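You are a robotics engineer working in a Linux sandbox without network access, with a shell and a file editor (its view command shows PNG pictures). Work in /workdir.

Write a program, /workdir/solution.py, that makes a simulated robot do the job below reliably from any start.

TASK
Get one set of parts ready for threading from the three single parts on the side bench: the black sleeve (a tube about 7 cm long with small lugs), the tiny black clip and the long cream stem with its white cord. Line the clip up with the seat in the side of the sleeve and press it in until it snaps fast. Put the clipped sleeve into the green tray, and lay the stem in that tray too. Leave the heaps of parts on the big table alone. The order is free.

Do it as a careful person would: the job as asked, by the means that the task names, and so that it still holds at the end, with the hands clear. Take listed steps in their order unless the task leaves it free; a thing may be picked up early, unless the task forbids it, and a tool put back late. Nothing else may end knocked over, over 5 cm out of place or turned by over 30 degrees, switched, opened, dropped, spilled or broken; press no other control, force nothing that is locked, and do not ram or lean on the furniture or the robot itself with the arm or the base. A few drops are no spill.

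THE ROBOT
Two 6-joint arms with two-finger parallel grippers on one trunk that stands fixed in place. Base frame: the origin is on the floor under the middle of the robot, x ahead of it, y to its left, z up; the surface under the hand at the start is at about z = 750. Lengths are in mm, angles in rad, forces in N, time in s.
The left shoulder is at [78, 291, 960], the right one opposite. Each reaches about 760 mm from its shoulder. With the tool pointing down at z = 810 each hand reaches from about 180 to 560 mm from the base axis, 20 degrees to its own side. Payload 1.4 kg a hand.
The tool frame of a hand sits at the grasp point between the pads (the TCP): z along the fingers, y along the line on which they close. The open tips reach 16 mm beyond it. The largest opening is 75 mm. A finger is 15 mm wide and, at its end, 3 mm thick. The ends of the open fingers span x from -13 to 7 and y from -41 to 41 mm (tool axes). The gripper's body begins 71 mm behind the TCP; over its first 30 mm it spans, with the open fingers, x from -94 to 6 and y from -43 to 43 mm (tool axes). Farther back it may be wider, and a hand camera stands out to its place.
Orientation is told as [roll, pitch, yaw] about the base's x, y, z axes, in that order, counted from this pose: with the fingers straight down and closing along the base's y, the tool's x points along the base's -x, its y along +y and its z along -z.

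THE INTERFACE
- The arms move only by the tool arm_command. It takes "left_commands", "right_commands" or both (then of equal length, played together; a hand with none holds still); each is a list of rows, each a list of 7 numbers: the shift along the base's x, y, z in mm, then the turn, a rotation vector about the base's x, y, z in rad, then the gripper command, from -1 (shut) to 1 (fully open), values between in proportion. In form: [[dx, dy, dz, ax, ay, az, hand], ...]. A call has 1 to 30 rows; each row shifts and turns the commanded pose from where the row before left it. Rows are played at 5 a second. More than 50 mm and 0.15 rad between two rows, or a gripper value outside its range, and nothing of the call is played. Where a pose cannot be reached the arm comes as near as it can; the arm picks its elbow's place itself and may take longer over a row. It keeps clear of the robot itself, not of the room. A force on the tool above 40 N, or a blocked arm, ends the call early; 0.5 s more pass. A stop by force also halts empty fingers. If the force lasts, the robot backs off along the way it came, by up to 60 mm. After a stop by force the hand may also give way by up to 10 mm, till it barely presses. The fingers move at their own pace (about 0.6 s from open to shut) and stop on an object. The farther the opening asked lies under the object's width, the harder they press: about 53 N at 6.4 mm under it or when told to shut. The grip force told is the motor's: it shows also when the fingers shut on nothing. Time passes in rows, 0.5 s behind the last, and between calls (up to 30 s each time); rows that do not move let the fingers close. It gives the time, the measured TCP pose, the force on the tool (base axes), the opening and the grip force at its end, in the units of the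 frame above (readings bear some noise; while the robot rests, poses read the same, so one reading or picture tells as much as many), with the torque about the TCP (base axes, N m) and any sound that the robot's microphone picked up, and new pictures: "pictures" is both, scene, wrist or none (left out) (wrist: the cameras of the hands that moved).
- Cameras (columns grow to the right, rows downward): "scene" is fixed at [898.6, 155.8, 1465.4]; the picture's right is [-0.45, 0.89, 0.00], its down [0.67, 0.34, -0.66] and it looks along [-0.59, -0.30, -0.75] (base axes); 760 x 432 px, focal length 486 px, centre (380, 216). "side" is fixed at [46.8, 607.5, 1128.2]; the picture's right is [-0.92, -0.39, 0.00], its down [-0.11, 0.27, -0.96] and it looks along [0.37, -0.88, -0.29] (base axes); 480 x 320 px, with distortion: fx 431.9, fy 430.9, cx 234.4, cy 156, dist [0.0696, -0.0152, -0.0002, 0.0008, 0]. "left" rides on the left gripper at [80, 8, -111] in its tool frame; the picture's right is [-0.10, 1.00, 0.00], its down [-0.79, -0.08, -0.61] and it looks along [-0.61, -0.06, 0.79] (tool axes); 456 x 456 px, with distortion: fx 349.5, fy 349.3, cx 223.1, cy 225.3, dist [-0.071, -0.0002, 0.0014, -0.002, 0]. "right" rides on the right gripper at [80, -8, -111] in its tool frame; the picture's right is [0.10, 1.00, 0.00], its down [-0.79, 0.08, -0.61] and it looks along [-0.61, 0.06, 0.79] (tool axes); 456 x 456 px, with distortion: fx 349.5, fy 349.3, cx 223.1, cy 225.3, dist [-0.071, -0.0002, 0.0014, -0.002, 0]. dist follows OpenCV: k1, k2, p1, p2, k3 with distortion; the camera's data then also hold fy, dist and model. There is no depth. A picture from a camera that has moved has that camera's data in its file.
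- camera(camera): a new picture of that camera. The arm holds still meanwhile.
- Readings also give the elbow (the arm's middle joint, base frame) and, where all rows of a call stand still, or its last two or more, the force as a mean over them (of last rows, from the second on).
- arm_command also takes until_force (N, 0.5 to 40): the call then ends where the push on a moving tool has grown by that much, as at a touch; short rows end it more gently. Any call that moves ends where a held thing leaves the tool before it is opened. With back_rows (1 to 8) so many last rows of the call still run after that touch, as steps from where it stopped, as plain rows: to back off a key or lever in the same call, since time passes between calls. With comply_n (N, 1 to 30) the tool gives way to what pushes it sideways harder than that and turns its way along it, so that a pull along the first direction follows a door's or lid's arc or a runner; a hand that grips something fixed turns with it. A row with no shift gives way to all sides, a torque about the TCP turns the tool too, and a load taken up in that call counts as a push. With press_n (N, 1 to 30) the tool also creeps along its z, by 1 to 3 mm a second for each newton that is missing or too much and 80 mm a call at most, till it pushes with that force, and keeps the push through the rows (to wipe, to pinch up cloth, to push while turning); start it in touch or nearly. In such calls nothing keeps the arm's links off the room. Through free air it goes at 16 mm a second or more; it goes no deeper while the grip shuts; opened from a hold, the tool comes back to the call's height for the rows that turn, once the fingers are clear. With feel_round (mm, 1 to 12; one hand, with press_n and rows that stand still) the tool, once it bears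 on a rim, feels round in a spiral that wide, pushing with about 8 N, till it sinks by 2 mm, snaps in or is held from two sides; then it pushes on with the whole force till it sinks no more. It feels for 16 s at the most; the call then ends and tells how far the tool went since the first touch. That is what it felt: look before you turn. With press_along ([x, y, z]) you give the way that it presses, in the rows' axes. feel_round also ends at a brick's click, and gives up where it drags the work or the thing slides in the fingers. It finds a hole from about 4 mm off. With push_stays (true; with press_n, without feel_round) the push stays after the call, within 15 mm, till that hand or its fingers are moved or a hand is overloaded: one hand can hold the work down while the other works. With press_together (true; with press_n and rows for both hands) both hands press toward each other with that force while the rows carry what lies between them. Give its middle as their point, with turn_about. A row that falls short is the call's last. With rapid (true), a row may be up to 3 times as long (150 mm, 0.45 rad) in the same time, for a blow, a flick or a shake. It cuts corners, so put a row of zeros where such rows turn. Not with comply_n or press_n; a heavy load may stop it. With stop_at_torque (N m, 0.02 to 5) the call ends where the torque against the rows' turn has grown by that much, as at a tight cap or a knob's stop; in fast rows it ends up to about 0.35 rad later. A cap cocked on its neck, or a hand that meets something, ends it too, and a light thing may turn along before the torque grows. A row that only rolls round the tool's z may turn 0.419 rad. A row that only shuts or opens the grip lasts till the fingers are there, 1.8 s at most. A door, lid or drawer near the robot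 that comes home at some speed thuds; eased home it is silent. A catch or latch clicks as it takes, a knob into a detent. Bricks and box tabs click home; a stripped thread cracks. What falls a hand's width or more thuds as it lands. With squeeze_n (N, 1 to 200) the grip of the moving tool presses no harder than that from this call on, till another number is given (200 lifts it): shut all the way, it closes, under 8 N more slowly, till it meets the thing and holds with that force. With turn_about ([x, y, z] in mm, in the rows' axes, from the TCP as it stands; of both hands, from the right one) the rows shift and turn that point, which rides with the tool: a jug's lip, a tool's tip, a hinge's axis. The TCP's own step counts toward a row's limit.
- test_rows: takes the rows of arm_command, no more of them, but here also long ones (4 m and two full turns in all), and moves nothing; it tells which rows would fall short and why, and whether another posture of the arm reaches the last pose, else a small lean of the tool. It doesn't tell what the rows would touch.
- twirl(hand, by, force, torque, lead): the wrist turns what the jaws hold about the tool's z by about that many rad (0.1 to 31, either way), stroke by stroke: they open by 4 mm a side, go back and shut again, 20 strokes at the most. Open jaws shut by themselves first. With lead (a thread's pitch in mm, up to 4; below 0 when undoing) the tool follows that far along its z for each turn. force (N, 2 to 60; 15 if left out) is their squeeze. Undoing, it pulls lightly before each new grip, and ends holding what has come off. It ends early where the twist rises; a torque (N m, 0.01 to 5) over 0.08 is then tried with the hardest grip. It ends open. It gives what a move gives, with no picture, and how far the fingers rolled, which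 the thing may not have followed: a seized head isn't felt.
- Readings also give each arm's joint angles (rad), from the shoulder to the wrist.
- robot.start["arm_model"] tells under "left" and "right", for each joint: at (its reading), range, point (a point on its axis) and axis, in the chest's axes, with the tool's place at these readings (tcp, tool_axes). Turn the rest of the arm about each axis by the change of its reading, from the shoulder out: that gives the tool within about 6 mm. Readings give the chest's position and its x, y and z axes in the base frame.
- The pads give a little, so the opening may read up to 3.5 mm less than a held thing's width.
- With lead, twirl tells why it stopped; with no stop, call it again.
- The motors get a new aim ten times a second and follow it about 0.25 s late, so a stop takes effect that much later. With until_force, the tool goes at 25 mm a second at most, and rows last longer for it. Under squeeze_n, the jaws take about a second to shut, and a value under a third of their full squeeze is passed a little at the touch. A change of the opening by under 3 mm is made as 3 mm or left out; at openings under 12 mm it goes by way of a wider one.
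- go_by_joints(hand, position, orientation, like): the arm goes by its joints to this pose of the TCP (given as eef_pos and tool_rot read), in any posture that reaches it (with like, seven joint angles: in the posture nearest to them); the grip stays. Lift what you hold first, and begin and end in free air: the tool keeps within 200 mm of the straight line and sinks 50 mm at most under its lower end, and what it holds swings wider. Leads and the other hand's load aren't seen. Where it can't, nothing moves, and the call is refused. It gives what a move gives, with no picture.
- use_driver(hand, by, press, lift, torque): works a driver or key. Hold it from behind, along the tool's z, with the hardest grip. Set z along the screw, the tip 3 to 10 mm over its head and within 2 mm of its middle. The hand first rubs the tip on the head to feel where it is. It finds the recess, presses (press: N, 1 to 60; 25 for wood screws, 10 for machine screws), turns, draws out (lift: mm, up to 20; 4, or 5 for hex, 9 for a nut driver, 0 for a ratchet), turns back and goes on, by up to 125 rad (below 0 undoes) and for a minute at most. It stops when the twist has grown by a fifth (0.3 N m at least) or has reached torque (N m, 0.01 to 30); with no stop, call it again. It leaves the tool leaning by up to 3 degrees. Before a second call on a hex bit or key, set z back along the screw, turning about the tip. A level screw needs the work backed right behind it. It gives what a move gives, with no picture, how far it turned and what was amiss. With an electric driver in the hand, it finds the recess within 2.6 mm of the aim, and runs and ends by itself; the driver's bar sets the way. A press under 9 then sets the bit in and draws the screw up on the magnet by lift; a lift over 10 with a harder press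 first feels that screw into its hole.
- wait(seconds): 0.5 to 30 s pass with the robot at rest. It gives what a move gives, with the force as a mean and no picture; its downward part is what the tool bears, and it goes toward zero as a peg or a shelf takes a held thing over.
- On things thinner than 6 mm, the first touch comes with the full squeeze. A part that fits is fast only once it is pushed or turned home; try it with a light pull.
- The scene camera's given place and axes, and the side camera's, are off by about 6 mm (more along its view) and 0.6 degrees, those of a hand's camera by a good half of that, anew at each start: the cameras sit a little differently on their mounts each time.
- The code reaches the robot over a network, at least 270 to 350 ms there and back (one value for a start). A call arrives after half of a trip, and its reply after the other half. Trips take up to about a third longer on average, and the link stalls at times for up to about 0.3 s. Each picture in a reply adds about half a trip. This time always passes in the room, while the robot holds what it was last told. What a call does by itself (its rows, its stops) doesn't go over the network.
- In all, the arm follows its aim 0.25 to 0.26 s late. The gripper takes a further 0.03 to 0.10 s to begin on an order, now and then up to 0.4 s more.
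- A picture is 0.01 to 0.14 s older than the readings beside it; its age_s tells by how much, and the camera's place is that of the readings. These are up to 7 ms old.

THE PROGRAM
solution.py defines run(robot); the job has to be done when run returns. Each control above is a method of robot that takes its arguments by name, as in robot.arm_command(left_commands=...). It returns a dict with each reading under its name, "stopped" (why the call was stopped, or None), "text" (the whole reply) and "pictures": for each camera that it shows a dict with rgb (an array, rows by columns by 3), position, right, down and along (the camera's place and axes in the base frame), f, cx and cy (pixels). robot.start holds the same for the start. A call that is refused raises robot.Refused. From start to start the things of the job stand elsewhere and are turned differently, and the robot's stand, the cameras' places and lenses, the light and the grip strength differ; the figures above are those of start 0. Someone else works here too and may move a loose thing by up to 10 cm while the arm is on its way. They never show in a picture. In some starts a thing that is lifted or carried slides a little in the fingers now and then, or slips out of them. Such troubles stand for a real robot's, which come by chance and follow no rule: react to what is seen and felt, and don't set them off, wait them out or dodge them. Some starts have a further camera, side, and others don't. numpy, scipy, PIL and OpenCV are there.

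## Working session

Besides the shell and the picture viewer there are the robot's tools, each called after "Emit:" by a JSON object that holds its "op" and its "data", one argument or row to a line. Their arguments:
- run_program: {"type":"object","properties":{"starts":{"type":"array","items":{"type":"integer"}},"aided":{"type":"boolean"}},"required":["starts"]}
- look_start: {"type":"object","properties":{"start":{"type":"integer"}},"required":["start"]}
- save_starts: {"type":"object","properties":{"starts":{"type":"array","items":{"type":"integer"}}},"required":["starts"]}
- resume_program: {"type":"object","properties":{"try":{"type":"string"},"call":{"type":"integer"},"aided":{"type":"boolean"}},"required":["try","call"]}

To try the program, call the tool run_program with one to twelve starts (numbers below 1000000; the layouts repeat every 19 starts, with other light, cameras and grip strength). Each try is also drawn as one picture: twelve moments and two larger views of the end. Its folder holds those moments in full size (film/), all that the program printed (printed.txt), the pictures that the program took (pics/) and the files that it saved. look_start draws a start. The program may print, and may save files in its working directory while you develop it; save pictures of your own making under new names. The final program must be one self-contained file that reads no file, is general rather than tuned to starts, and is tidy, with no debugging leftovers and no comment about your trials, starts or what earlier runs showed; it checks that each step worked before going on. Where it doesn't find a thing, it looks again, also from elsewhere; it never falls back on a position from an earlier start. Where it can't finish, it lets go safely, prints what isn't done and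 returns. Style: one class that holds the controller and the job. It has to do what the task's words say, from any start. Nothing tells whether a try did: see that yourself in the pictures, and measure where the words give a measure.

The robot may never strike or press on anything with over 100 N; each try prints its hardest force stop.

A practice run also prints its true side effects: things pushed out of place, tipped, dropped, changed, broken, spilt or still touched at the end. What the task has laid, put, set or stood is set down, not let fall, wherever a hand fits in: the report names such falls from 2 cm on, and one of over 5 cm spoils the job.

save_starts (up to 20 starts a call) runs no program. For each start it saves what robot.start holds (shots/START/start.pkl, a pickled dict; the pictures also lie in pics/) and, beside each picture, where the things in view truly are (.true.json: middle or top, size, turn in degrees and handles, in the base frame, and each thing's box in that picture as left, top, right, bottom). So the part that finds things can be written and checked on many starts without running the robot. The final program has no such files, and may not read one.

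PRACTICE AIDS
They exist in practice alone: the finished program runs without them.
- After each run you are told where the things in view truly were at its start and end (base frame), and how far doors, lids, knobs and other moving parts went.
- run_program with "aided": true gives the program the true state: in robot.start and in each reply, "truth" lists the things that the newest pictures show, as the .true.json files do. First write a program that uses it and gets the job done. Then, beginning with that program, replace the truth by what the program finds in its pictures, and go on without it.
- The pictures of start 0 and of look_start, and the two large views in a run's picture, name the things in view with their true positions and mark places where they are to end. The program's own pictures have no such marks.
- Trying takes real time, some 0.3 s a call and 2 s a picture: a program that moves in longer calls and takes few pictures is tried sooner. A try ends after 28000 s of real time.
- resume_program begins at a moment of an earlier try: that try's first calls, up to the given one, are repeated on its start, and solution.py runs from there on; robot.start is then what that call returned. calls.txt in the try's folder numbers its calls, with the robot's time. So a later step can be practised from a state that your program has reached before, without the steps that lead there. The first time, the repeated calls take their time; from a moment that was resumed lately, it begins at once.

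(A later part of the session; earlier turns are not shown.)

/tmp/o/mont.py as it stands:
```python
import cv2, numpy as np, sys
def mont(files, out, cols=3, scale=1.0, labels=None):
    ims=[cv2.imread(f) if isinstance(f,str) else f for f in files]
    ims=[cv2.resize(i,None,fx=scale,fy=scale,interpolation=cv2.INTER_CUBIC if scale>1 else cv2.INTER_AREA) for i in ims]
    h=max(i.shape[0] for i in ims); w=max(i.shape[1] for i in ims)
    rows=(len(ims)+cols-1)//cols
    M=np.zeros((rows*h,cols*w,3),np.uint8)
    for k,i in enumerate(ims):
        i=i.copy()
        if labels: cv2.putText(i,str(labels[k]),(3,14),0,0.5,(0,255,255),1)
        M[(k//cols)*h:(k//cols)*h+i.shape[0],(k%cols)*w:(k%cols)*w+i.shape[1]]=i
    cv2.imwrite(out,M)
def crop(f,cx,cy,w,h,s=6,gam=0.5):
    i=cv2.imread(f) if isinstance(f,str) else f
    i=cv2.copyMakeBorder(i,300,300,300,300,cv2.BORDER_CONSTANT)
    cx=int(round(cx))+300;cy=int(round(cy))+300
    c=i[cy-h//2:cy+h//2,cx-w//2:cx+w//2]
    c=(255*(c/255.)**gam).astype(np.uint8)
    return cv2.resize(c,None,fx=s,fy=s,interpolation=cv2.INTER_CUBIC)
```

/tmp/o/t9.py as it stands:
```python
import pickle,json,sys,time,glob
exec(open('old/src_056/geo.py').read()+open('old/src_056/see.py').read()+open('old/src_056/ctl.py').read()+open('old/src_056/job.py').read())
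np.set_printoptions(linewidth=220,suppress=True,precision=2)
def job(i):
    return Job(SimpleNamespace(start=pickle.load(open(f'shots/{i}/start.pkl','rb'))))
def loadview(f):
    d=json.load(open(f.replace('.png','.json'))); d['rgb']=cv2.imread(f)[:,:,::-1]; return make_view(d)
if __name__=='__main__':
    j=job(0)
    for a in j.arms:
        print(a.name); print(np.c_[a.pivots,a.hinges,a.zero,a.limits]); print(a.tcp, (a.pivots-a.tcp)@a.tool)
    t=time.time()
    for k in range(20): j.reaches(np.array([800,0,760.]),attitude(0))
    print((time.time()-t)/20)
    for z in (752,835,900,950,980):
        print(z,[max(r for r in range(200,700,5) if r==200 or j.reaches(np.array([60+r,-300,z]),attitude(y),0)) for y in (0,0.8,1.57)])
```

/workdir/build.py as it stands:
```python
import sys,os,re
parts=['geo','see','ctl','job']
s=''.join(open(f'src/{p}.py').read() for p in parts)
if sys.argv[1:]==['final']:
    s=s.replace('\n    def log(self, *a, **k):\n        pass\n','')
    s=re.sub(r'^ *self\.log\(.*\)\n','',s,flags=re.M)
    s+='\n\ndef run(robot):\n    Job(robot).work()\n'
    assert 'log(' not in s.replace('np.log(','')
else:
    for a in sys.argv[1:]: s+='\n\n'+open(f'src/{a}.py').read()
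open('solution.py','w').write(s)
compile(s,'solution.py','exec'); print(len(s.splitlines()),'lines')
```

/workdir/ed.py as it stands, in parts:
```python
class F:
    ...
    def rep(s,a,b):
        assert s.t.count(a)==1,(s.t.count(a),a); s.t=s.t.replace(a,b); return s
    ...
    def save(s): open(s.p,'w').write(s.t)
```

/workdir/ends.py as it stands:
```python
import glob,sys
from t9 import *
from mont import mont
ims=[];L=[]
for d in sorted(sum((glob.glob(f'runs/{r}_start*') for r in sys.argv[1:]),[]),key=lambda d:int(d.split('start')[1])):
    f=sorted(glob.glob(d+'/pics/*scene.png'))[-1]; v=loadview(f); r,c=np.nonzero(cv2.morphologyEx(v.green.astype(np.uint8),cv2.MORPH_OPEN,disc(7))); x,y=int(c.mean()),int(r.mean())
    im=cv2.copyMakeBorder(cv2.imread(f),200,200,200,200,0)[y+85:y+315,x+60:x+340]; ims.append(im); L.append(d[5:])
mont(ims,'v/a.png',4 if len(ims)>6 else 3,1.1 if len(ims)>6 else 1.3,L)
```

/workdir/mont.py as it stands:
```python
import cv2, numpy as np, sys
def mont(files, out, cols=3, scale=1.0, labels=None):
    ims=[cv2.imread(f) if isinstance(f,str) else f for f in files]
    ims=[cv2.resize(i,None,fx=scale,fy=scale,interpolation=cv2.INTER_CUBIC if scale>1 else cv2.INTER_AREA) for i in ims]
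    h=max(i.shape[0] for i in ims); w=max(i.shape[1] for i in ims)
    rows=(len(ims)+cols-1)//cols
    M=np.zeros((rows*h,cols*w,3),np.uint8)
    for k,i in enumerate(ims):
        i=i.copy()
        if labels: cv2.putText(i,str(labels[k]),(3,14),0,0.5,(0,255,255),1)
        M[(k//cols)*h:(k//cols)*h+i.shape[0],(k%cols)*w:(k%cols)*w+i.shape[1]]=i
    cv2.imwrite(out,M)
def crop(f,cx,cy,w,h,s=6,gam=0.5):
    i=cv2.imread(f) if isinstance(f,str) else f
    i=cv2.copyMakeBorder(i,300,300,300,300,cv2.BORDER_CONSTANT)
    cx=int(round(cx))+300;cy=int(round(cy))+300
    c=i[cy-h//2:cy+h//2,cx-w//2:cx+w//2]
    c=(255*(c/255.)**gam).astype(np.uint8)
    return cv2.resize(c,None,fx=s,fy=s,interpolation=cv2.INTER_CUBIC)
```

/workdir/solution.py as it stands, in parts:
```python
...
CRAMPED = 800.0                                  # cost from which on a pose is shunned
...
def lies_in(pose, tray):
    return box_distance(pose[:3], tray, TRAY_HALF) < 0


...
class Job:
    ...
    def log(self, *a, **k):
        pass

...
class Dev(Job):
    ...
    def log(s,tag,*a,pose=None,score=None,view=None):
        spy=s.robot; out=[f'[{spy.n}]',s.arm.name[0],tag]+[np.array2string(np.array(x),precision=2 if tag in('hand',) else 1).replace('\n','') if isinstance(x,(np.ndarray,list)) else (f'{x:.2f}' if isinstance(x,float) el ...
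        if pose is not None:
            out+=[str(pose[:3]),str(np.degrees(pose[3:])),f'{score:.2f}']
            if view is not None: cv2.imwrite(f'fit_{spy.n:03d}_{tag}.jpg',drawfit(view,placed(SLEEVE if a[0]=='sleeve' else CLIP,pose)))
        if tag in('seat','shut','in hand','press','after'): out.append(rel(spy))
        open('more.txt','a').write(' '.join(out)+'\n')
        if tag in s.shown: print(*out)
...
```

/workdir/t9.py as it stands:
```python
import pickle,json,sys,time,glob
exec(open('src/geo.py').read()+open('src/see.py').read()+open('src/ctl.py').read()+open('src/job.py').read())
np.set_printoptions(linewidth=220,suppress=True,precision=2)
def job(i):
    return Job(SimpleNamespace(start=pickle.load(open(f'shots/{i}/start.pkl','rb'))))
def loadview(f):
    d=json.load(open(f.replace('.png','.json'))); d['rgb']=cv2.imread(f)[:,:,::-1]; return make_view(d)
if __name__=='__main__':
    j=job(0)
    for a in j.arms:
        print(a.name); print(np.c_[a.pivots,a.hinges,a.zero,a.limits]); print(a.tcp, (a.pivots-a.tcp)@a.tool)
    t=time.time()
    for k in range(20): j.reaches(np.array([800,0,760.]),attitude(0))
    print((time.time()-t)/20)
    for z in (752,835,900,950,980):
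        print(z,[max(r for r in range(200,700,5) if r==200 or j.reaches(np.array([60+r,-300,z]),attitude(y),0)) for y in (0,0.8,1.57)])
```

```bash
cd /workdir && sed -n 1,340p src/job.py
```

```text
    def log(self, *a, **k):
        pass

    def outlooks(self):
        """Pictures of the bench: first the scene camera's, then the hands' from above."""
        self.for_each_arm(self.park)
        yield self.overview()
        for arm in self.arms:
            self.arm, inward = arm, -np.sign(arm.pivots[0][1])
            for swing in (1.0, 0.5, 0.0):
                tip = np.r_[arm.pivots[0][:2], PARK_HEIGHT] + 340 * heading(inward * swing)
                self.travel(tip, attitude(inward * swing), tolerance=None)
                self.set_gap(FULL_GAP)
                yield self.look()
            self.park()

    def distance(self, pose):
        """How far a thing lies from the nearer shoulder, seen from above."""
        return min(np.linalg.norm(pose[:2] - arm.pivots[0][:2]) for arm in self.arms)

    def search(self, name, find):
        """The first pose that find gives within reach, but for sightings that proved wrong before."""
        self.views = []
        for number, view in enumerate(self.outlooks()):
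            self.views.append(view)
            poses = [pose for pose in find(view) if self.distance(pose) < RANGES[name] and pose[0] > TRUNK_FRONT]
            for pose in poses[:2]:
                self.sightings[name] = Sighting(name, number, *np.round(pose[:2] / 20))
                if self.sightings[name] not in self.mistakes:
                    self.log("search", name, number, pose)
                    return pose
            if name in tray_contents(view) and self.sightings.get(name) not in self.mistakes:
                self.stowed.add(name)
                raise Setback(f"the {name} already lies in the tray")
        self.mistakes.clear()
        raise Setback(f"the {name} is nowhere to be seen")

    @contextlib.contextmanager
    def verifying(self, name):
        """Go after the last sighting of a thing; it counts as a mistake unless that works out."""
        self.mistakes.add(self.sightings[name])
        yield
        self.mistakes.remove(self.sightings[name])

    def search_part(self, name):
        return self.search(name, lambda view: find_black_parts(view)[name])

    def recognise(self, view, name, expected, trust=0.1):
        """The pose of the sleeve or the clip in a hand's picture; trust favours the expected way round."""
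        def merit(fit):
            return fit[1] * (1 + trust * np.cos(fit[0][5] - expected[5]) - 0.2 * abs(fit[0][3]))

        guesses = sorted(find_black_parts(view)[name], key=lambda pose: np.linalg.norm(pose[:2] - expected[:2]))
        for guess in guesses[:3] + [expected]:
            pose, share = max(fit_any_way(view, name, guess), key=merit)
            self.log("recognise", name, pose=pose, score=share / FIT_TO_KNOW[name], view=view)
            if share > FIT_TO_KNOW[name] and np.linalg.norm(pose[:2] - expected[:2]) < 150:
                return pose
        raise Setback(f"the {name} is not where it seemed to be")

    def track(self, view, name, pose):
        """Fit a thing anew that was seen close by a moment ago."""
        near, wide = (fit_part(view, name, pose, reach) for reach in (8, 16))
        pose, share = wide if wide[1] > 1.1 * near[1] else near
        self.log("track", name, pose=pose, score=share / FIT_TO_FOLLOW[name], view=view)
        if share < FIT_TO_FOLLOW[name]:
            raise Setback(f"the {name} has gone from its place")
        return pose

    def hover(self, place, axes):
        """With open fingers, get a picture of a place from above; the hand is measured on the way."""
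        above = np.r_[place[:2], CRUISE] + 8 * axes[:, 0]
        for _ in range(12):
            if not self.reaches(above, axes, 20):
                above -= 10 * heading(self.bearing(above))
        self.travel(above, axes)
        self.set_gap(FULL_GAP)
        if self.arm.measured_at is None or np.linalg.norm(above - self.arm.measured_at) > 160:
            self.measure_hand()
        return self.look()

    def locate(self, name, guess):
        """Go and look where the sleeve or the clip is thought to lie; gives its pose as the hand sees it."""
        axes = self.grip_for(guess)[1]
        if axes is None or name == "clip":
            axes = attitude(self.bearing(guess[:3]))
        with self.verifying(name):
            return self.recognise(self.hover(guess, axes), name, guess, trust=0)

    # ------------------------------------------------------------ choosing poses

    def strain(self, tip, axes):
        """A cost for how far the arm has to stretch and twist to take a pose."""
        twist = abs(wrap(np.arctan2(-axes[1, 0], -axes[0, 0]) - self.bearing(tip)))
        stretched = np.linalg.norm(tip + axes @ (WRIST - TIP) - self.arm.pivots[1])
        return max(stretched, 300) + 4 * max(stretched - 470, 0) + 30 * twist + 2000 * max(twist - 1.8, 0)

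    def grip_for(self, pose):
        """The cost and the axes of the arm's best upright pose along the sleeve or the clip."""
        tip, options = pose[:3], []
        for axes in (attitude(pose[5]), attitude(pose[5] + np.pi)):
            if self.reaches(tip, axes) and self.reaches(tip + 35 * UP, axes):
                clear = clears_trunk(tip, axes, 6 + self.arm.caution) and clears_tray(tip, axes, self.tray)
                options.append((self.strain(tip, axes) + CRAMPED * (not clear), axes))
        return min(options, key=lambda option: option[0], default=(np.inf, None))

    def feasible(self, options, tray):
        """Of (cost, grip, pose) options those that the arm can take, the cheapest first and with its strain added.

        The hand has to stay off the walls of the tray, if its pose is given.
        """
        rated = [(cost, self.strain(*in_hand(at, grip)), grip, at) for cost, grip, at in options]
        for cost, strain, grip, at in sorted(rated, key=lambda option: option[0] + option[1]):
            tip, axes = in_hand(at, grip)
            if (strain < CRAMPED and clears_trunk(tip, axes, 12 + self.arm.caution)
                    and (tray is None or clears_tray(tip, axes, tray))
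                    and self.reaches(tip + HEADROOM * UP, axes, 12) and self.reaches(tip, axes)):
                yield Plan(cost + strain, grip, at)

    def plan_carry(self, pose, grips, rests, tray=None):
        """The arm's best way to take a thing to one of the rests."""
        plans = []
        for cost, grip, _ in itertools.islice(self.feasible([(cost, grip, pose) for cost, grip in grips], tray), 40):
            plans += itertools.islice(self.feasible([(cost + more, grip, rest) for more, rest in rests], tray), 1)
        return min(plans, key=lambda plan: plan.cost, default=Plan(np.inf, None, None))

    def best_rest(self, grip, rests):
        """The best of the rests for the thing that the hand holds with this grip."""
        for plan in self.feasible([(cost, grip, rest) for cost, rest in rests], self.tray):
            return plan.rest
        raise Setback("there is no place for the load within reach")

    def choose_arm(self, name, cost):
        """Take the arm for which the cost is least, and park the other. A thing that none reaches is doubted."""
        costs = self.for_each_arm(cost)
        best = int(np.argmin(costs))
        if np.isinf(costs[best]):
            self.mistakes.add(self.sightings[name])
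            self.set_caution(-5)
            raise Setback(f"neither arm can reach the {name}")
        self.arm = self.arms[1 - best]
        self.park()
        self.arm = self.arms[best]

    def set_caution(self, caution):
        for arm in self.arms:
            arm.caution = caution

    def along(self, pose):
        """Upright axes along a thing, turned as little as possible from the present ones."""
        yaw = yaw_and_lean(self.pose()[1])[0]
        return attitude(yaw + wrap(pose[5] - yaw, np.pi))

    # ------------------------------------------------------------ taking and setting down

    def holds(self):
        return self.arm.grip == -1 and self.reading("finger_gap") > 1.8

    def clasp(self, name, least, most):
        """Shut the fingers and check that they hold something of the right width."""
        self.arm.load, self.arm.taken_at = name, self.pose()
        self.set_gap(0)
        self.log("clasp", name, self.reading("finger_gap"), self.arm.taken_at[0])
        if not least < self.reading("finger_gap") < most:
            raise Setback(f"the fingers missed the {name}")

    def take_from_table(self, name, least, most):
        """Feel for the table and clasp what lies there; gives by how much the hand reads too high."""
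        self.touch_down(TABLE)
        self.clasp(name, least, most)
        return self.arm.taken_at[0][2] - TABLE

    def set_down(self, tip, axes, gap, height=18):
        """From this height over a place, lower the load till it rests, let go and lift the hand clear."""
        self.descend(tip, axes, height)
        if not self.holds():
            raise Setback("the fingers have lost their load")
        self.touch_down(tip[2])
        self.release(tip, axes, gap)

    def release(self, tip, axes, gap):
        self.set_gap(gap)
        self.rise(25)
        self.move(np.r_[tip[:2], CRUISE - 20], axes)

    def let_go(self):
        """After a setback: put back what the hand holds, or else just open it, and lift it clear."""
        def put_back():
            tip, axes = self.arm.taken_at
            self.travel(tip + 18 * UP, axes, tip[2] + 25 if self.arm.load in ("tray", "clip") else CRUISE)
            self.set_down(tip, axes, 30)

        def put_down():
            self.touch_down(min(self.pose()[0][2], TABLE + 30))

        def withdraw():
            self.set_gap(max(self.reading("finger_gap"), 30))
            self.move(self.pose()[0] + 45 * UP)

        for step in (put_back, put_down, withdraw):
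            if step is withdraw or self.holds():
                with contextlib.suppress(Setback, self.robot.Refused):
                    step()

    # ------------------------------------------------------------ tray and stem

    def tray_has_moved(self):
        """Look whether the tray has left its place; if so, it is followed to the new one."""
        view = self.overview()
        if tray_is_at(view, self.tray):
            return False
        seen = refit_tray(view, self.tray, 108)
        if seen is None:
            raise Setback("the tray has gone from its place")
        self.log("tray moved", seen - self.tray)
        self.tray = np.r_[seen[:2], TABLE, seen[3:]]
        return True

    def carry_tray(self, goals, sake):
        """For the sake of the named thing, take the tray by its wall to the best of the goals.

        Once filled it is slid, so that nothing jumps.
        """
        self.choose_arm(sake, lambda: self.plan_carry(self.tray, TRAY_GRIPS, goals).cost)
        _, grip, goal = self.plan_carry(self.tray, TRAY_GRIPS, goals)
        view = self.hover(*in_hand(self.tray, grip))
        if self.tray_has_moved():
            raise Setback("the tray has been moved")
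        seen = refit_tray(view, self.tray, 36)
        if seen is None:
            raise Setback("the hand does not see the tray's wall")
        self.log("tray", grip, seen - self.tray, goal - self.tray)
        seen[2] = TABLE
        tip, axes = in_hand(seen, grip)
        self.set_gap(45)
        self.move(tip + 35 * UP, axes, step=12, tolerance=4)
        self.move(tip, axes, step=10, tolerance=4)
        self.clasp("tray", 1.8, 9)
        if self.tray_home is None:
            self.tray_home = self.tray
        end, end_axes = in_hand(seen + goal - self.tray, grip)
        if self.stowed:
            self.move(end + 3 * UP, end_axes, step=10, tolerance=6)
            self.touch_down(end[2])
            self.release(end, end_axes, 45)
        else:
            self.move(tip + 22 * UP, axes, step=6, tolerance=5)
            self.move(end + 22 * UP, end_axes, step=10)
            self.set_down(end, end_axes, 45)

    def places_aside(self, stem):
        """Places with their costs where the tray frees the stem and can take it, with bare wood on the way."""
        floor = np.array(list(itertools.product(range(-175, 176, 5), range(-105, 106, 5), [0])), float)
        taken, places = survey(self.views, clutter, UNSEEN), []
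        for shift in itertools.product(range(-180, 181, 20), repeat=2):
            goal = self.tray + np.r_[shift, 0, 0, 0, 0]
            if box_distance(stretch(stem, 0, STEM_LENGTH), goal, TRAY_HALF).min() > 30:
                points = np.vstack(placed([floor], goal) + placed([floor], (self.tray + goal) / 2))
                points = points[box_distance(points, self.tray, TRAY_HALF) > 12]
                cost = 3 * np.hypot(*shift) + 2.5 * taken(points).sum() + 8 * max(self.distance(goal) - 520, 0)
                places.append((cost, goal))
        return [(cost + self.stem_cost(stem, goal) / 4, goal)
                for cost, goal in sorted(places, key=lambda place: place[0])[:6]]

    def plan_stem(self, stem, tray):
        return self.plan_carry(stem, STEM_GRIPS, stem_rests(tray), tray)

    def stem_cost(self, stem, tray):
        return min(self.for_each_arm(lambda: self.plan_stem(stem, tray).cost))

    def stow_stem(self):
        """Lay the stem in the tray; if the tray stands on it or too far off, that is moved first."""
        stem = self.search("stem", find_stems)
        if (box_distance(stretch(stem, -20, STEM_LENGTH), self.tray, TRAY_HALF).min() < 12
                or self.distance(self.tray) > EASY_REACH or np.isinf(self.stem_cost(stem, self.tray))):
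            return self.carry_tray(self.places_aside(stem), "stem")
        self.choose_arm("stem", lambda: self.plan_stem(stem, self.tray).cost)
        axes = attitude(stem[5] + self.plan_stem(stem, self.tray).grip[4])
        with self.verifying("stem"):
            stems = find_stems(self.hover(max(stretch(stem, 15, 200), key=lambda point: point @ axes[:, 0]), axes))
            self.log("stem", *stems)
            if not stems:
                raise Setback("the stem is not where it seemed to be")
        stem = stems[0] if np.cos(stems[0][5] - stem[5]) > 0 else end_for_end(stems[0])
        grip = self.plan_stem(stem, self.tray).grip
        if grip is None:
            raise OutOfReach("the stem is out of reach")
        self.log("stem plan", grip)
        self.straddle_stem(stem, grip)
        too_high = self.take_from_table("stem", 3.5, 13)
        self.rise(25)
        for height in (60, 190):
            self.move(*self.leaned(raised(stem, height), grip), step=20)
        for tries_left in (3, 2, 1, 0):
            if self.lay_stem(raised(self.best_rest(grip, stem_rests(self.tray)), too_high), grip, tries_left):
                return self.confirm_stowed("stem")
        raise Setback("the tray does not stay in its place")

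    def straddle_stem(self, stem, grip):
        """Bring the open fingers down to both sides of the shaft, as the hand sees it from close by."""
        tip, axes = in_hand(stem, grip)
        self.set_gap(34)
        self.travel(tip + 30 * UP, axes, CRUISE - 20)
        for seen in map(stem_pose, cream_stretches(self.look())):
            aside, askew = local(tip, seen)[1], wrap(seen[5] - stem[5], np.pi)
            if abs(aside) < 25 and abs(askew) < 0.25:
                break
        else:
            raise Setback("the stem has gone from its place")
        self.descend(tip - aside * axes_of(seen)[:, 1], turn(askew * UP) @ axes)

    def lay_stem(self, rest, grip, fussy):
        """From so high that the cord hangs free, bring the stem down head first: the cord trails into the tray.

        The last of the way down slants back, which draws the hinged tip out straight as it meets the floor.
        Tells whether it was set down. It is not if the tray has moved or, when fussy, if the cord hangs out.
        """
        x, y, _ = local(rest[:3], self.tray)
        entry = in_tray(self.tray, -x, y - np.copysign(75, y), CORD_FREE - TABLE, 0, rest[5] - self.tray[5])
        ahead = np.r_[16 * heading(rest[5]), 0, 0, 0]
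        low = raised(rest + ahead, 55)
        self.move(*self.leaned(entry, grip), step=20)
        if self.tray_has_moved():
            return False
        self.move(*self.leaned(0.4 * entry + 0.6 * low, grip), step=15)
        self.move(*in_hand(low, grip), step=12, tolerance=8)
        if self.tray_has_moved():
            return False
        place = self.place_by_walls(rest, grip)
        self.move(*in_hand(raised(place + ahead, 20), grip), step=10)
        if fussy and cord_hangs_out(self.overview(), self.tray):
            self.log("cord out")
            self.move(*in_hand(low, grip), step=12)
            return False
        self.stem_in_tray = local(stretch(rest, -10, STEM_LENGTH + 10), self.tray)
        self.set_down(*in_hand(place, grip), 26, height=8)
        return True

    def place_by_walls(self, rest, grip, others=()):
```

```bash
cd /workdir && sed -n 410,623p src/job.py
```

```text
        self.ease(0.3)
        self.clasp("clip", 5, 8.5)
        foot = max(self.pose()[0][2] - table, 0)
        self.rise(25)
        return foot

    def clip_in_hand(self, foot):
        """The place of the held clip's foot in the tool's axes, seen in the slit between the fingers."""
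        view, (tip, axes), gap = self.look(), self.pose(), self.reading("finger_gap")
        far, near = dark_stretch(view, tip + (foot - CLIP_HEIGHT) * axes[:, 2], axes[:, 0], 14)
        self.log("in hand", far, near, foot, gap)
        if not (5 < gap < 8.5 and 7 < near - far < 16):
            raise Setback("the clip is not rightly in the fingers")
        return np.array([far + 5.2, 0, foot])

    def line_up(self, sleeve, foot, tolerance):
        """Set the clip's foot, at this place in the tool's axes, onto the seat; gives the sleeve's pose."""
        def error_now():
            tip, axes = self.pose()
            return tip + axes @ foot - sleeve[:3] - axes_of(sleeve) @ SEAT

        shift, height, touching, pushes = 9 * UP - error_now(), 5.5, False, []
        for count in range(16):
            self.stroke(shift, self.along(sleeve))
            pushes.append(self.reading("force")[2])
            if pushes[-1] > np.median(pushes[:3]) + 7:
                break
            view, (tip, axes) = self.look(), self.pose()
            view.hidden.append((CLIP[0] + foot - (0, 0, CLIP_HEIGHT / 2)) @ axes.T + tip)
            sleeve = self.track(view, "sleeve", sleeve)
            error = error_now()
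            if touching:
                ray = tip - view.eye
                error = error - ray * (error[2] - 0.4) / ray[2]
            aligned = (abs(error @ axes)[:2] < tolerance).all()
            self.log("seat", touching, error @ turn(sleeve[5] * UP), error_now()[2], np.degrees(turn_between(axes, self.along(sleeve))), self.reading("force")[2], np.sign(-axes[:,0]@heading(sleeve[5])))
            if touching and aligned:
                return sleeve
            if touching:
                shift = -0.6 * error * (1, 1, 0)
                continue
            self.arm.lead = self.lead()
            shift = (height * UP - error) * (0.7 if count else 1)
            if aligned and abs(error[2] - height) < 2.5:
                shift[2], touching = -1.5 - error[2], True
        raise Setback("the hand would not line up with the seat")

    def press(self):
        """Press straight down, harder and harder, till a snap is heard; then ease off."""
        start, tip, heard = self.arm.aim, self.pose()[0], len(self.sounds)
        for force in range(6, 28, 3):
            jacobian = self.kinematics(self.reading("joint angles")[JOINTS])[2]
            lead = jacobian @ (jacobian.T @ np.r_[-force * UP, 0, 0, 0] / STIFFNESS)
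            self.play(self.line(self.arm.aim, led(start, lead), 4))
            way = self.pose()[0] - tip
            self.log("push", force, way, self.reading("force"))
            if len(self.sounds) > heard or np.linalg.norm(way[:2]) > 3 or way[2] < -7:
                break
        self.play(self.line(self.arm.aim, start, 6))
        self.rise(25)

    def clip_is_fast(self):
        """Whether the last thing heard of the clip was that it snapped in, not that it popped out."""
        return re.findall("snap|pop", " ".join(self.sounds))[-1:] == ["snap"]

    def snap_clip(self):
        """Lay the clip on the seat and press it in. A sleeve that lies cramped or rolled over is moved first."""
        try:
            clip = self.search_part("clip")
        except Setback:
            return self.regain_clip()
        sleeve = self.search_part("sleeve")
        self.choose_arm("clip", lambda: max(min(self.grip_for(sleeve)[0], 3 * CRAMPED), self.grip_for(clip)[0]))
        if np.isfinite(self.grip_for(sleeve)[0]):
            sleeve = self.locate("sleeve", sleeve)
        clip = self.locate("clip", clip)
        if self.grip_for(sleeve)[0] > CRAMPED or abs(sleeve[3]) > LUG_ROLL / 2:
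            return self.carry_sleeve(sleeve, self.places_on_table(clip, -sleeve[3] / 2))
        foot = self.pick_clip(clip)
        self.clip_in_hand(foot)
        sleeve = self.come_over("sleeve", sleeve, TABLE + 35)
        sleeve = self.line_up(sleeve, self.clip_in_hand(foot), (1.0, 1.0))
        self.ease(0.75)
        self.clip_was_seated = True
        self.set_gap(25)
        self.rise(12)
        self.log("after", "open")
        self.press_clip(sleeve)

    def press_clip(self, sleeve):
        """Press on the clip that lies on the seat, with the tips of both fingers."""
        self.set_gap(PRESS_GAP)
        for _ in range(2):
            sleeve = self.line_up(sleeve, np.array([0, 0, CLIP_HEIGHT]), (1.5, 1.0))
            self.press()
            self.log("after", "press")
            if self.clip_is_fast():
                return
        raise Setback("the clip did not snap")

    def regain_clip(self):
        """A clip that is not to be seen lies on the seat from before, or else close against the sleeve."""
        sleeve = self.search_part("sleeve")
        if not self.clip_was_seated:
            return self.carry_sleeve(sleeve, self.places_on_table(sleeve))
        self.choose_arm("sleeve", lambda: self.grip_for(sleeve)[0])
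        sleeve = self.come_over("sleeve", self.locate("sleeve", sleeve))
        self.clip_was_seated = False
        self.press_clip(sleeve)

    def places_on_table(self, near, roll=0):
        """Poses for the sleeve on bare wood between the arms, with costs: near a given pose, but not upon it."""
        around, places = box(range(-60, 61, 10), range(-60, 61, 10), (-SLEEVE_RADIUS,)), []
        taken = survey(self.views, lambda view: ~view.wood, 1)
        for spot in box(range(300, 421, 40), range(-200, 201, 40), (TABLE + SLEEVE_RADIUS,)):
            way = np.linalg.norm(spot[:2] - near[:2])
            if way > 85 and box_distance(spot, self.tray, TRAY_HALF) > ELBOW_ROOM:
                cost = 2000 + 3 * way + abs(spot[1]) + 6000 * taken(spot + around).mean()
                places += [(cost, np.r_[spot, roll, 0, yaw]) for yaw in np.arange(4) * np.pi / 2]
        return places

    def stow_sleeve(self):
        """Put the sleeve on a free spot of the tray's floor, or else nearer to it for the other arm."""
        sleeve, rests = self.search_part("sleeve"), []
        taken = survey(self.views, lambda view: grown(~view.green | thin_and_white(view), 2), 1)
        around = box(range(-40, 41, 5), range(-20, 21, 5), (-SLEEVE_RADIUS,))
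        for cost, rest in sleeve_rests(self.tray):
            if self.stem_in_tray is not None:
                stem = placed([self.stem_in_tray], self.tray)[0]
                cost += 40 * max(25 - box_distance(stem, rest, (36, 20)).min(), 0)
            rests.append((cost + 6000 * taken(placed([around], rest)[0]).mean(), rest))
        self.carry_sleeve(sleeve, rests + self.places_on_table(self.tray))
        self.confirm_stowed("sleeve")

    def carry_sleeve(self, sleeve, rests):
        """Take the sleeve by one end, the thick one if it can, and set it down at the best of the rests."""
        self.choose_arm("sleeve", lambda: self.plan_carry(sleeve, SLEEVE_GRIPS, rests, self.tray).cost)
        sleeve = self.locate("sleeve", sleeve)
        grip = self.plan_carry(sleeve, SLEEVE_GRIPS, rests, self.tray).grip
        if grip is None:
            raise OutOfReach("the sleeve is out of reach")
        self.log("sleeve plan", grip)
        tip, axes = in_hand(sleeve, grip)
        self.set_gap(40)
        self.travel(tip + 35 * UP, axes)
        seen = self.recognise(self.look(), "sleeve", sleeve)
        if np.linalg.norm(seen[:2] - sleeve[:2]) > 25 or abs(wrap(seen[5] - sleeve[5])) > 0.3:
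            raise Setback("the sleeve has gone from its place")
        self.descend(*in_hand(seen * (1, 1, 1, 0, 0, 1), grip), tolerance=3)
        too_high = self.take_from_table("sleeve", 11, 24)
        self.rise(25)
        self.lay_sleeve(grip, [(cost, raised(rest, too_high)) for cost, rest in rests])

    def lay_sleeve(self, grip, rests):
        """Set the held sleeve down at the best of the rests, as these lie once the hand has got there."""
        for _ in range(3):
            tray, rest = self.tray, self.best_rest(grip, rests)
            tip, axes = in_hand(rest, grip)
            self.travel(tip + 55 * UP, axes, tip[2] + HEADROOM)
            if not self.tray_has_moved():
                place = self.place_by_walls(rest, grip, rests) if lies_in(rest, tray) else rest
                self.move(*in_hand(raised(place, 55), grip), step=12)
                return self.set_down(*in_hand(place, grip), 32)
            rests = rests_after_shift([(-CRAMPED, rest)] + rests, tray, self.tray)
        raise Setback("the tray does not stay in its place")

    # ------------------------------------------------------------ the job

    def find_tray(self):
        """Find the tray anew. As it stands on the table, it also tells how high the scene camera truly is."""
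        tray = self.search("tray", find_trays)
        if self.sightings["tray"].outlook == 0:
            self.scene_drop += tray[2] - TABLE
        tray[2] = TABLE
        if self.tray is not None:
            tray[5] = self.tray[5] + wrap(tray[5] - self.tray[5], np.pi)
        if self.tray_home is not None and np.linalg.norm(tray[:2] - self.tray_home[:2]) < 28:
            self.tray_home = None
        self.tray = tray

    def left_to_do(self):
        """The steps that are not done, in their order, each with what is lacking.

        A tray that was set aside goes back once it holds the stem, or last of all if its place is far off.
        """
        steps = [(self.stow_stem, "stem" in self.stowed, "the stem is not in the tray"),
                 (self.snap_clip, self.clip_is_fast(), "the clip is not fast in the sleeve"),
                 (self.stow_sleeve, "sleeve" in self.stowed, "the sleeve is not in the tray")]
        if self.tray_home is not None:
            place = len(steps) if self.distance(self.tray_home) > EASY_REACH else 1
            steps.insert(place, (self.return_tray, False, "the tray is not back in its place"))
        return {step: lack for step, done, lack in steps if not done}

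    def work(self):
        """Take the steps one by one, each from a fresh look at the bench, and tell what is left undone."""
        tries = collections.Counter()
        for _ in range(MOST_ROUNDS):
            try:
                self.find_tray()
                self.log("left", *self.left_to_do().values())
                steps = [step for step in self.left_to_do()
                         if tries[step] < MOST_TRIES and (step != self.stow_sleeve or self.clip_is_fast())]
                if not steps:
                    break
                tries[steps[0]] += 1
                steps[0]()
                self.set_caution(0)
            except (Setback, self.robot.Refused, *FAILED_FITS) as setback:
                print(f"Setback: {setback}.")
                if isinstance(setback, OutOfReach):
                    self.arm.caution += 15
                self.let_go()
        lacks = self.left_to_do().values()
        print(f"Not done: {'; '.join(lacks)}." if lacks else "Done.")
```

```bash
cd /workdir && grep -n "def sleeve_rests" -A22 src/*.py; grep -n "CRAMPED\b" src/geo.py src/see.py src/ctl.py; grep -n "def rests_after_shift" -A14 src/*.py; grep -n "def lies_in" -A6 src/*.py; cat ed.py; ls runs | tail -5
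```

```text
src/geo.py:224:def sleeve_rests(tray):
src/geo.py-225-    """Poses for the sleeve on the tray's floor."""
src/geo.py-226-    rests = [(300 * abs(roll), in_tray(tray, x, y, SLEEVE_RADIUS, roll, yaw))
src/geo.py-227-             for x in range(-130, 131, 26) for y in range(-60, 61, 20)
src/geo.py-228-             for yaw in np.arange(8) * np.pi / 4 for roll in LEANS]
src/geo.py-229-    return [(cost, rest) for cost, rest in rests
src/geo.py-230-            if box_distance(stretch(rest, -36, 36), tray, TRAY_HALF).max() < -35]
src/geo.py-231-
src/geo.py-232-
src/geo.py-233-def rests_after_shift(rests, old, new):
src/geo.py-234-    """The rests once the tray has gone from old to new: those in it go along, those close to it are lost."""
src/geo.py-235-    return ([(cost, carried(rest, old, new)) for cost, rest in rests if lies_in(rest, old)]
src/geo.py-236-            + [(cost, rest) for cost, rest in rests
src/geo.py-237-               if min(box_distance(rest[:3], tray, TRAY_HALF) for tray in (old, new)) > ELBOW_ROOM])
src/geo.py-238-
src/geo.py-239-
src/geo.py-240-def stretch(pose, start, end):
src/geo.py-241-    """Points along the x axis of a thing."""
src/geo.py-242-    return pose[:3] + np.outer(np.linspace(start, end, 15), heading(pose[5]))
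src/geo.py-243-
src/geo.py-244-
src/geo.py-245-def stem_pose(ends):
src/geo.py-246-    """The stem's pose: at the end of its head, with x along the shaft."""
src/geo.py:162:CRAMPED = 800.0                                  # cost from which on a pose is shunned
src/geo.py:233:def rests_after_shift(rests, old, new):
src/geo.py-234-    """The rests once the tray has gone from old to new: those in it go along, those close to it are lost."""
src/geo.py-235-    return ([(cost, carried(rest, old, new)) for cost, rest in rests if lies_in(rest, old)]
src/geo.py-236-            + [(cost, rest) for cost, rest in rests
src/geo.py-237-               if min(box_distance(rest[:3], tray, TRAY_HALF) for tray in (old, new)) > ELBOW_ROOM])
src/geo.py-238-
src/geo.py-239-
src/geo.py-240-def stretch(pose, start, end):
src/geo.py-241-    """Points along the x axis of a thing."""
src/geo.py-242-    return pose[:3] + np.outer(np.linspace(start, end, 15), heading(pose[5]))
src/geo.py-243-
src/geo.py-244-
src/geo.py-245-def stem_pose(ends):
src/geo.py-246-    """The stem's pose: at the end of its head, with x along the shaft."""
src/geo.py-247-    dx, dy, _ = ends[1] - ends[0]
src/geo.py:214:def lies_in(pose, tray):
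src/geo.py-215-    return box_distance(pose[:3], tray, TRAY_HALF) < 0
src/geo.py-216-
src/geo.py-217-
src/geo.py-218-def stem_rests(tray):
src/geo.py-219-    """Poses for the stem along the tray, with room for the cord in front of its head."""
src/geo.py-220-    return [(0.3 * abs(y) + 300 * abs(roll), in_tray(tray, -92 * np.cos(flip), y, STEM_RADIUS, roll, flip))
class F:
    def __init__(s,n): s.p=f'/workdir/src/{n}.py'; s.t=open(s.p).read()
    def rep(s,a,b):
        assert s.t.count(a)==1,(s.t.count(a),a); s.t=s.t.replace(a,b); return s
    def between(s,a,b,new):
        i=s.t.index(a); k=s.t.index(b,i+1) if b else len(s.t); s.t=s.t[:i]+new+s.t[k:]; return s
    def save(s): open(s.p,'w').write(s.t)
092_start328
092_start331
092_start346
092_start359
092_start376
```

```bash
cd /workdir && python3 ends.py 092; ls -la v/a.png
```

```text
-rw-r--r-- 1 agent agent 1347949 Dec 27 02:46 v/a.png
```

View /workdir/v/a.png

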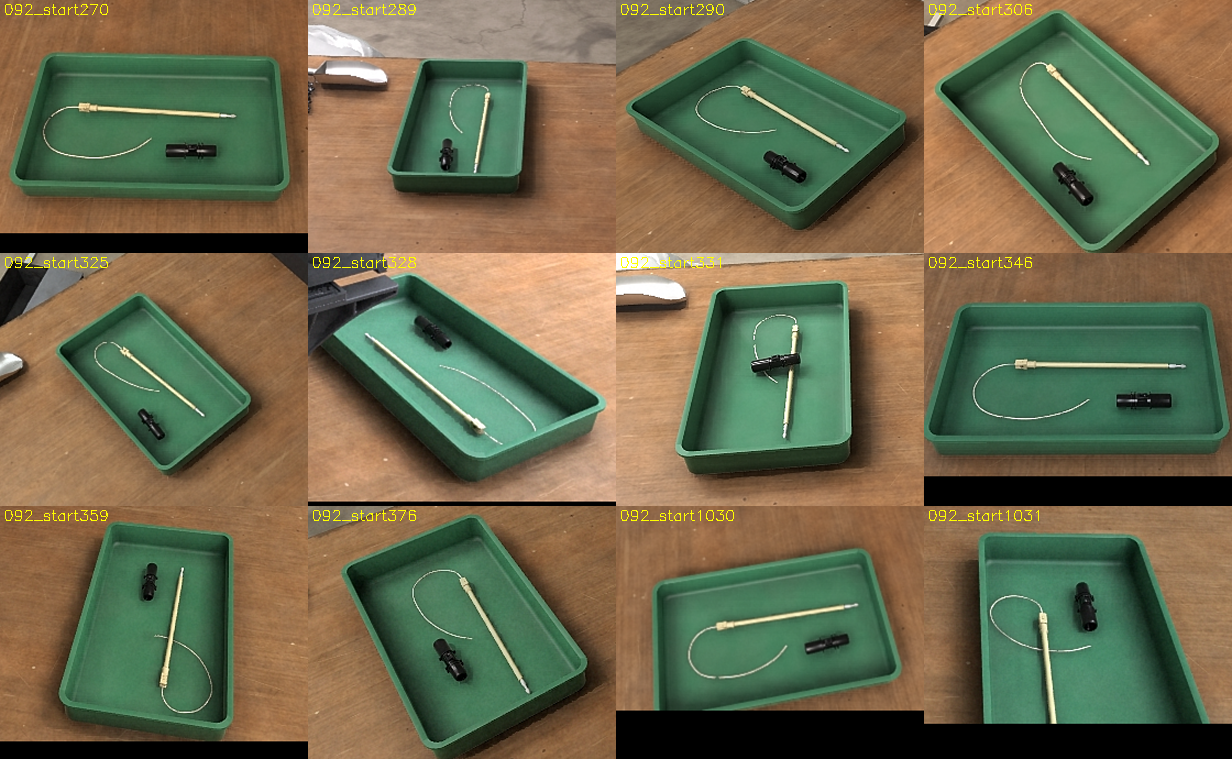

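```bash
cd /workdir && cat > e85.py <<'EOF'
from ed import F
F('job').rep("""        Should it then lie too far off, the best of the other rests in the tray is taken.
""","""        Should it then lie too far off, the best of the other free rests in the tray is taken.
""").rep("""                   if lies_in(at, self.tray)]
        self.log("other rest\"""","""                   if lies_in(at, self.tray) and cost < CRAMPED / 2]
        self.log("other rest\"""").save()
EOF
python3 e85.py && python3 build.py dev x6 && grep -n "CRAMPED / 2" solution.py
```

```text
1625 lines
1293:                   if lies_in(at, self.tray) and cost < CRAMPED / 2]
```

Emit:
{"op": "run_program", "data": {
  "starts": [331,290,1030],
  "aided": true
}}

```text
start 331: the program ran to its end; ended at 319 s after 205 calls; force stops 0; side effects: none; picture: runs/093_start331/film.png
truly, at the start (base frame, mm): spare black sleeve middle [400.0, 204.0, 758.0], turned 168.0 degrees; green tray middle [575.0, -73.0, 776.0], turned 2.0 degrees; spare stem middle [439.0, 26.0, 754.0], turned 10.0 degrees; stem's tied cord middle [339.0, -91.0, 752.0]; loose clip middle [330.0, 170.0, 752.0], turned 180.0 degrees
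truly, at the end (base frame, mm): spare black sleeve middle [627.0, -34.0, 762.0], turned 96.0 degrees; green tray middle [575.0, -80.0, 772.0], turned 1.0 degrees; spare stem middle [546.0, -75.0, 759.0], turned 90.0 degrees
truly, parts that move: white tip turns from 0 (shut) to 90 (open) degrees: -1.2 at the start, -87.3 to -1.2 on the way, -1.2 at the end
[61] r other rest [0. 0. 0. 0. 0. 0.]
  [167] heard: snap
[192] l other rest [0. 0. 0. 0. 0. 0.]
Done.

start 290: the program ran to its end; ended at 303 s after 203 calls; force stops 0; side effects: none; picture: runs/093_start290/film.png
truly, at the start (base frame, mm): spare black sleeve middle [394.0, 142.0, 758.0], turned -62.0 degrees; green tray middle [525.0, -173.0, 776.0], turned 2.0 degrees; spare stem middle [389.0, -74.0, 754.0], turned 10.0 degrees; stem's tied cord middle [289.0, -191.0, 752.0]; loose clip middle [280.0, 70.0, 752.0], turned 180.0 degrees
truly, at the end (base frame, mm): spare black sleeve middle [566.0, -107.0, 762.0], turned -94.0 degrees; green tray middle [528.0, -179.0, 772.0], turned 1.0 degrees; spare stem middle [495.0, -186.0, 759.0], turned 90.0 degrees; stem's tied cord middle [539.0, -270.0, 756.0]; white tip middle [495.0, -71.0, 757.0], turned to -1.2 degrees (shut 0.0, open 90.0); loose clip middle [565.0, -109.0, 771.0], turned 85.0 degrees
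truly, parts that move: white tip turns from 0 (shut) to 90 (open) degrees: -1.2 at the start, -79.4 to -1.1 on the way, -1.2 at the end
[62] r other rest [0. 0. 0. 0. 0. 0.]
  [165] heard: snap
[190] l other rest None
Done.

start 1030: the program ran to its end; ended at 377 s after 246 calls; force stops 0; side effects: none; picture: runs/093_start1030/film.png
truly, at the start (base frame, mm): spare black sleeve middle [432.0, 133.0, 758.0], turned 14.0 degrees; green tray middle [575.0, -123.0, 776.0], turned 2.0 degrees; spare stem middle [439.0, -24.0, 754.0], turned 10.0 degrees; stem's tied cord middle [339.0, -141.0, 752.0]; loose clip middle [330.0, 120.0, 752.0], turned 180.0 degrees
truly, at the end (base frame, mm): spare black sleeve middle [600.0, -177.0, 762.0], turned 91.0 degrees; green tray middle [574.0, -129.0, 772.0], turned 1.0 degrees; spare stem middle [545.0, -113.0, 759.0], turned 90.0 degrees; loose clip middle [600.0, -175.0, 771.0], turned -88.0 degrees
truly, parts that move: white tip turns from 0 (shut) to 90 (open) degrees: -1.2 at the start, -90 to -1.2 on the way, -1.2 at the end
[62] r other rest [0. 0. 0. 0. 0. 0.]
  [169] heard: snap
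[232] r other rest [0. 0. 0. 0. 0. 0.]
Done.
```

```bash
cd /workdir && python3 ends.py 093 && cp -r src old/src_094 && python3 build.py final && cp solution.py old/solution_094.py && awk 'length>120' solution.py | wc -l && python3 -m pyflakes solution.py 2>&1 | head; grep -n "self.log\|open(\|pickle\|truth\|import " solution.py
```

```text
1545 lines
0
python3.13: No module named pyflakes
6:import collections
7:import contextlib
8:import itertools
9:import re
10:from types import SimpleNamespace
12:import cv2
13:import numpy as np
14:from scipy.ndimage import map_coordinates
15:from scipy.optimize import least_squares
16:from scipy.spatial.transform import Rotation
```

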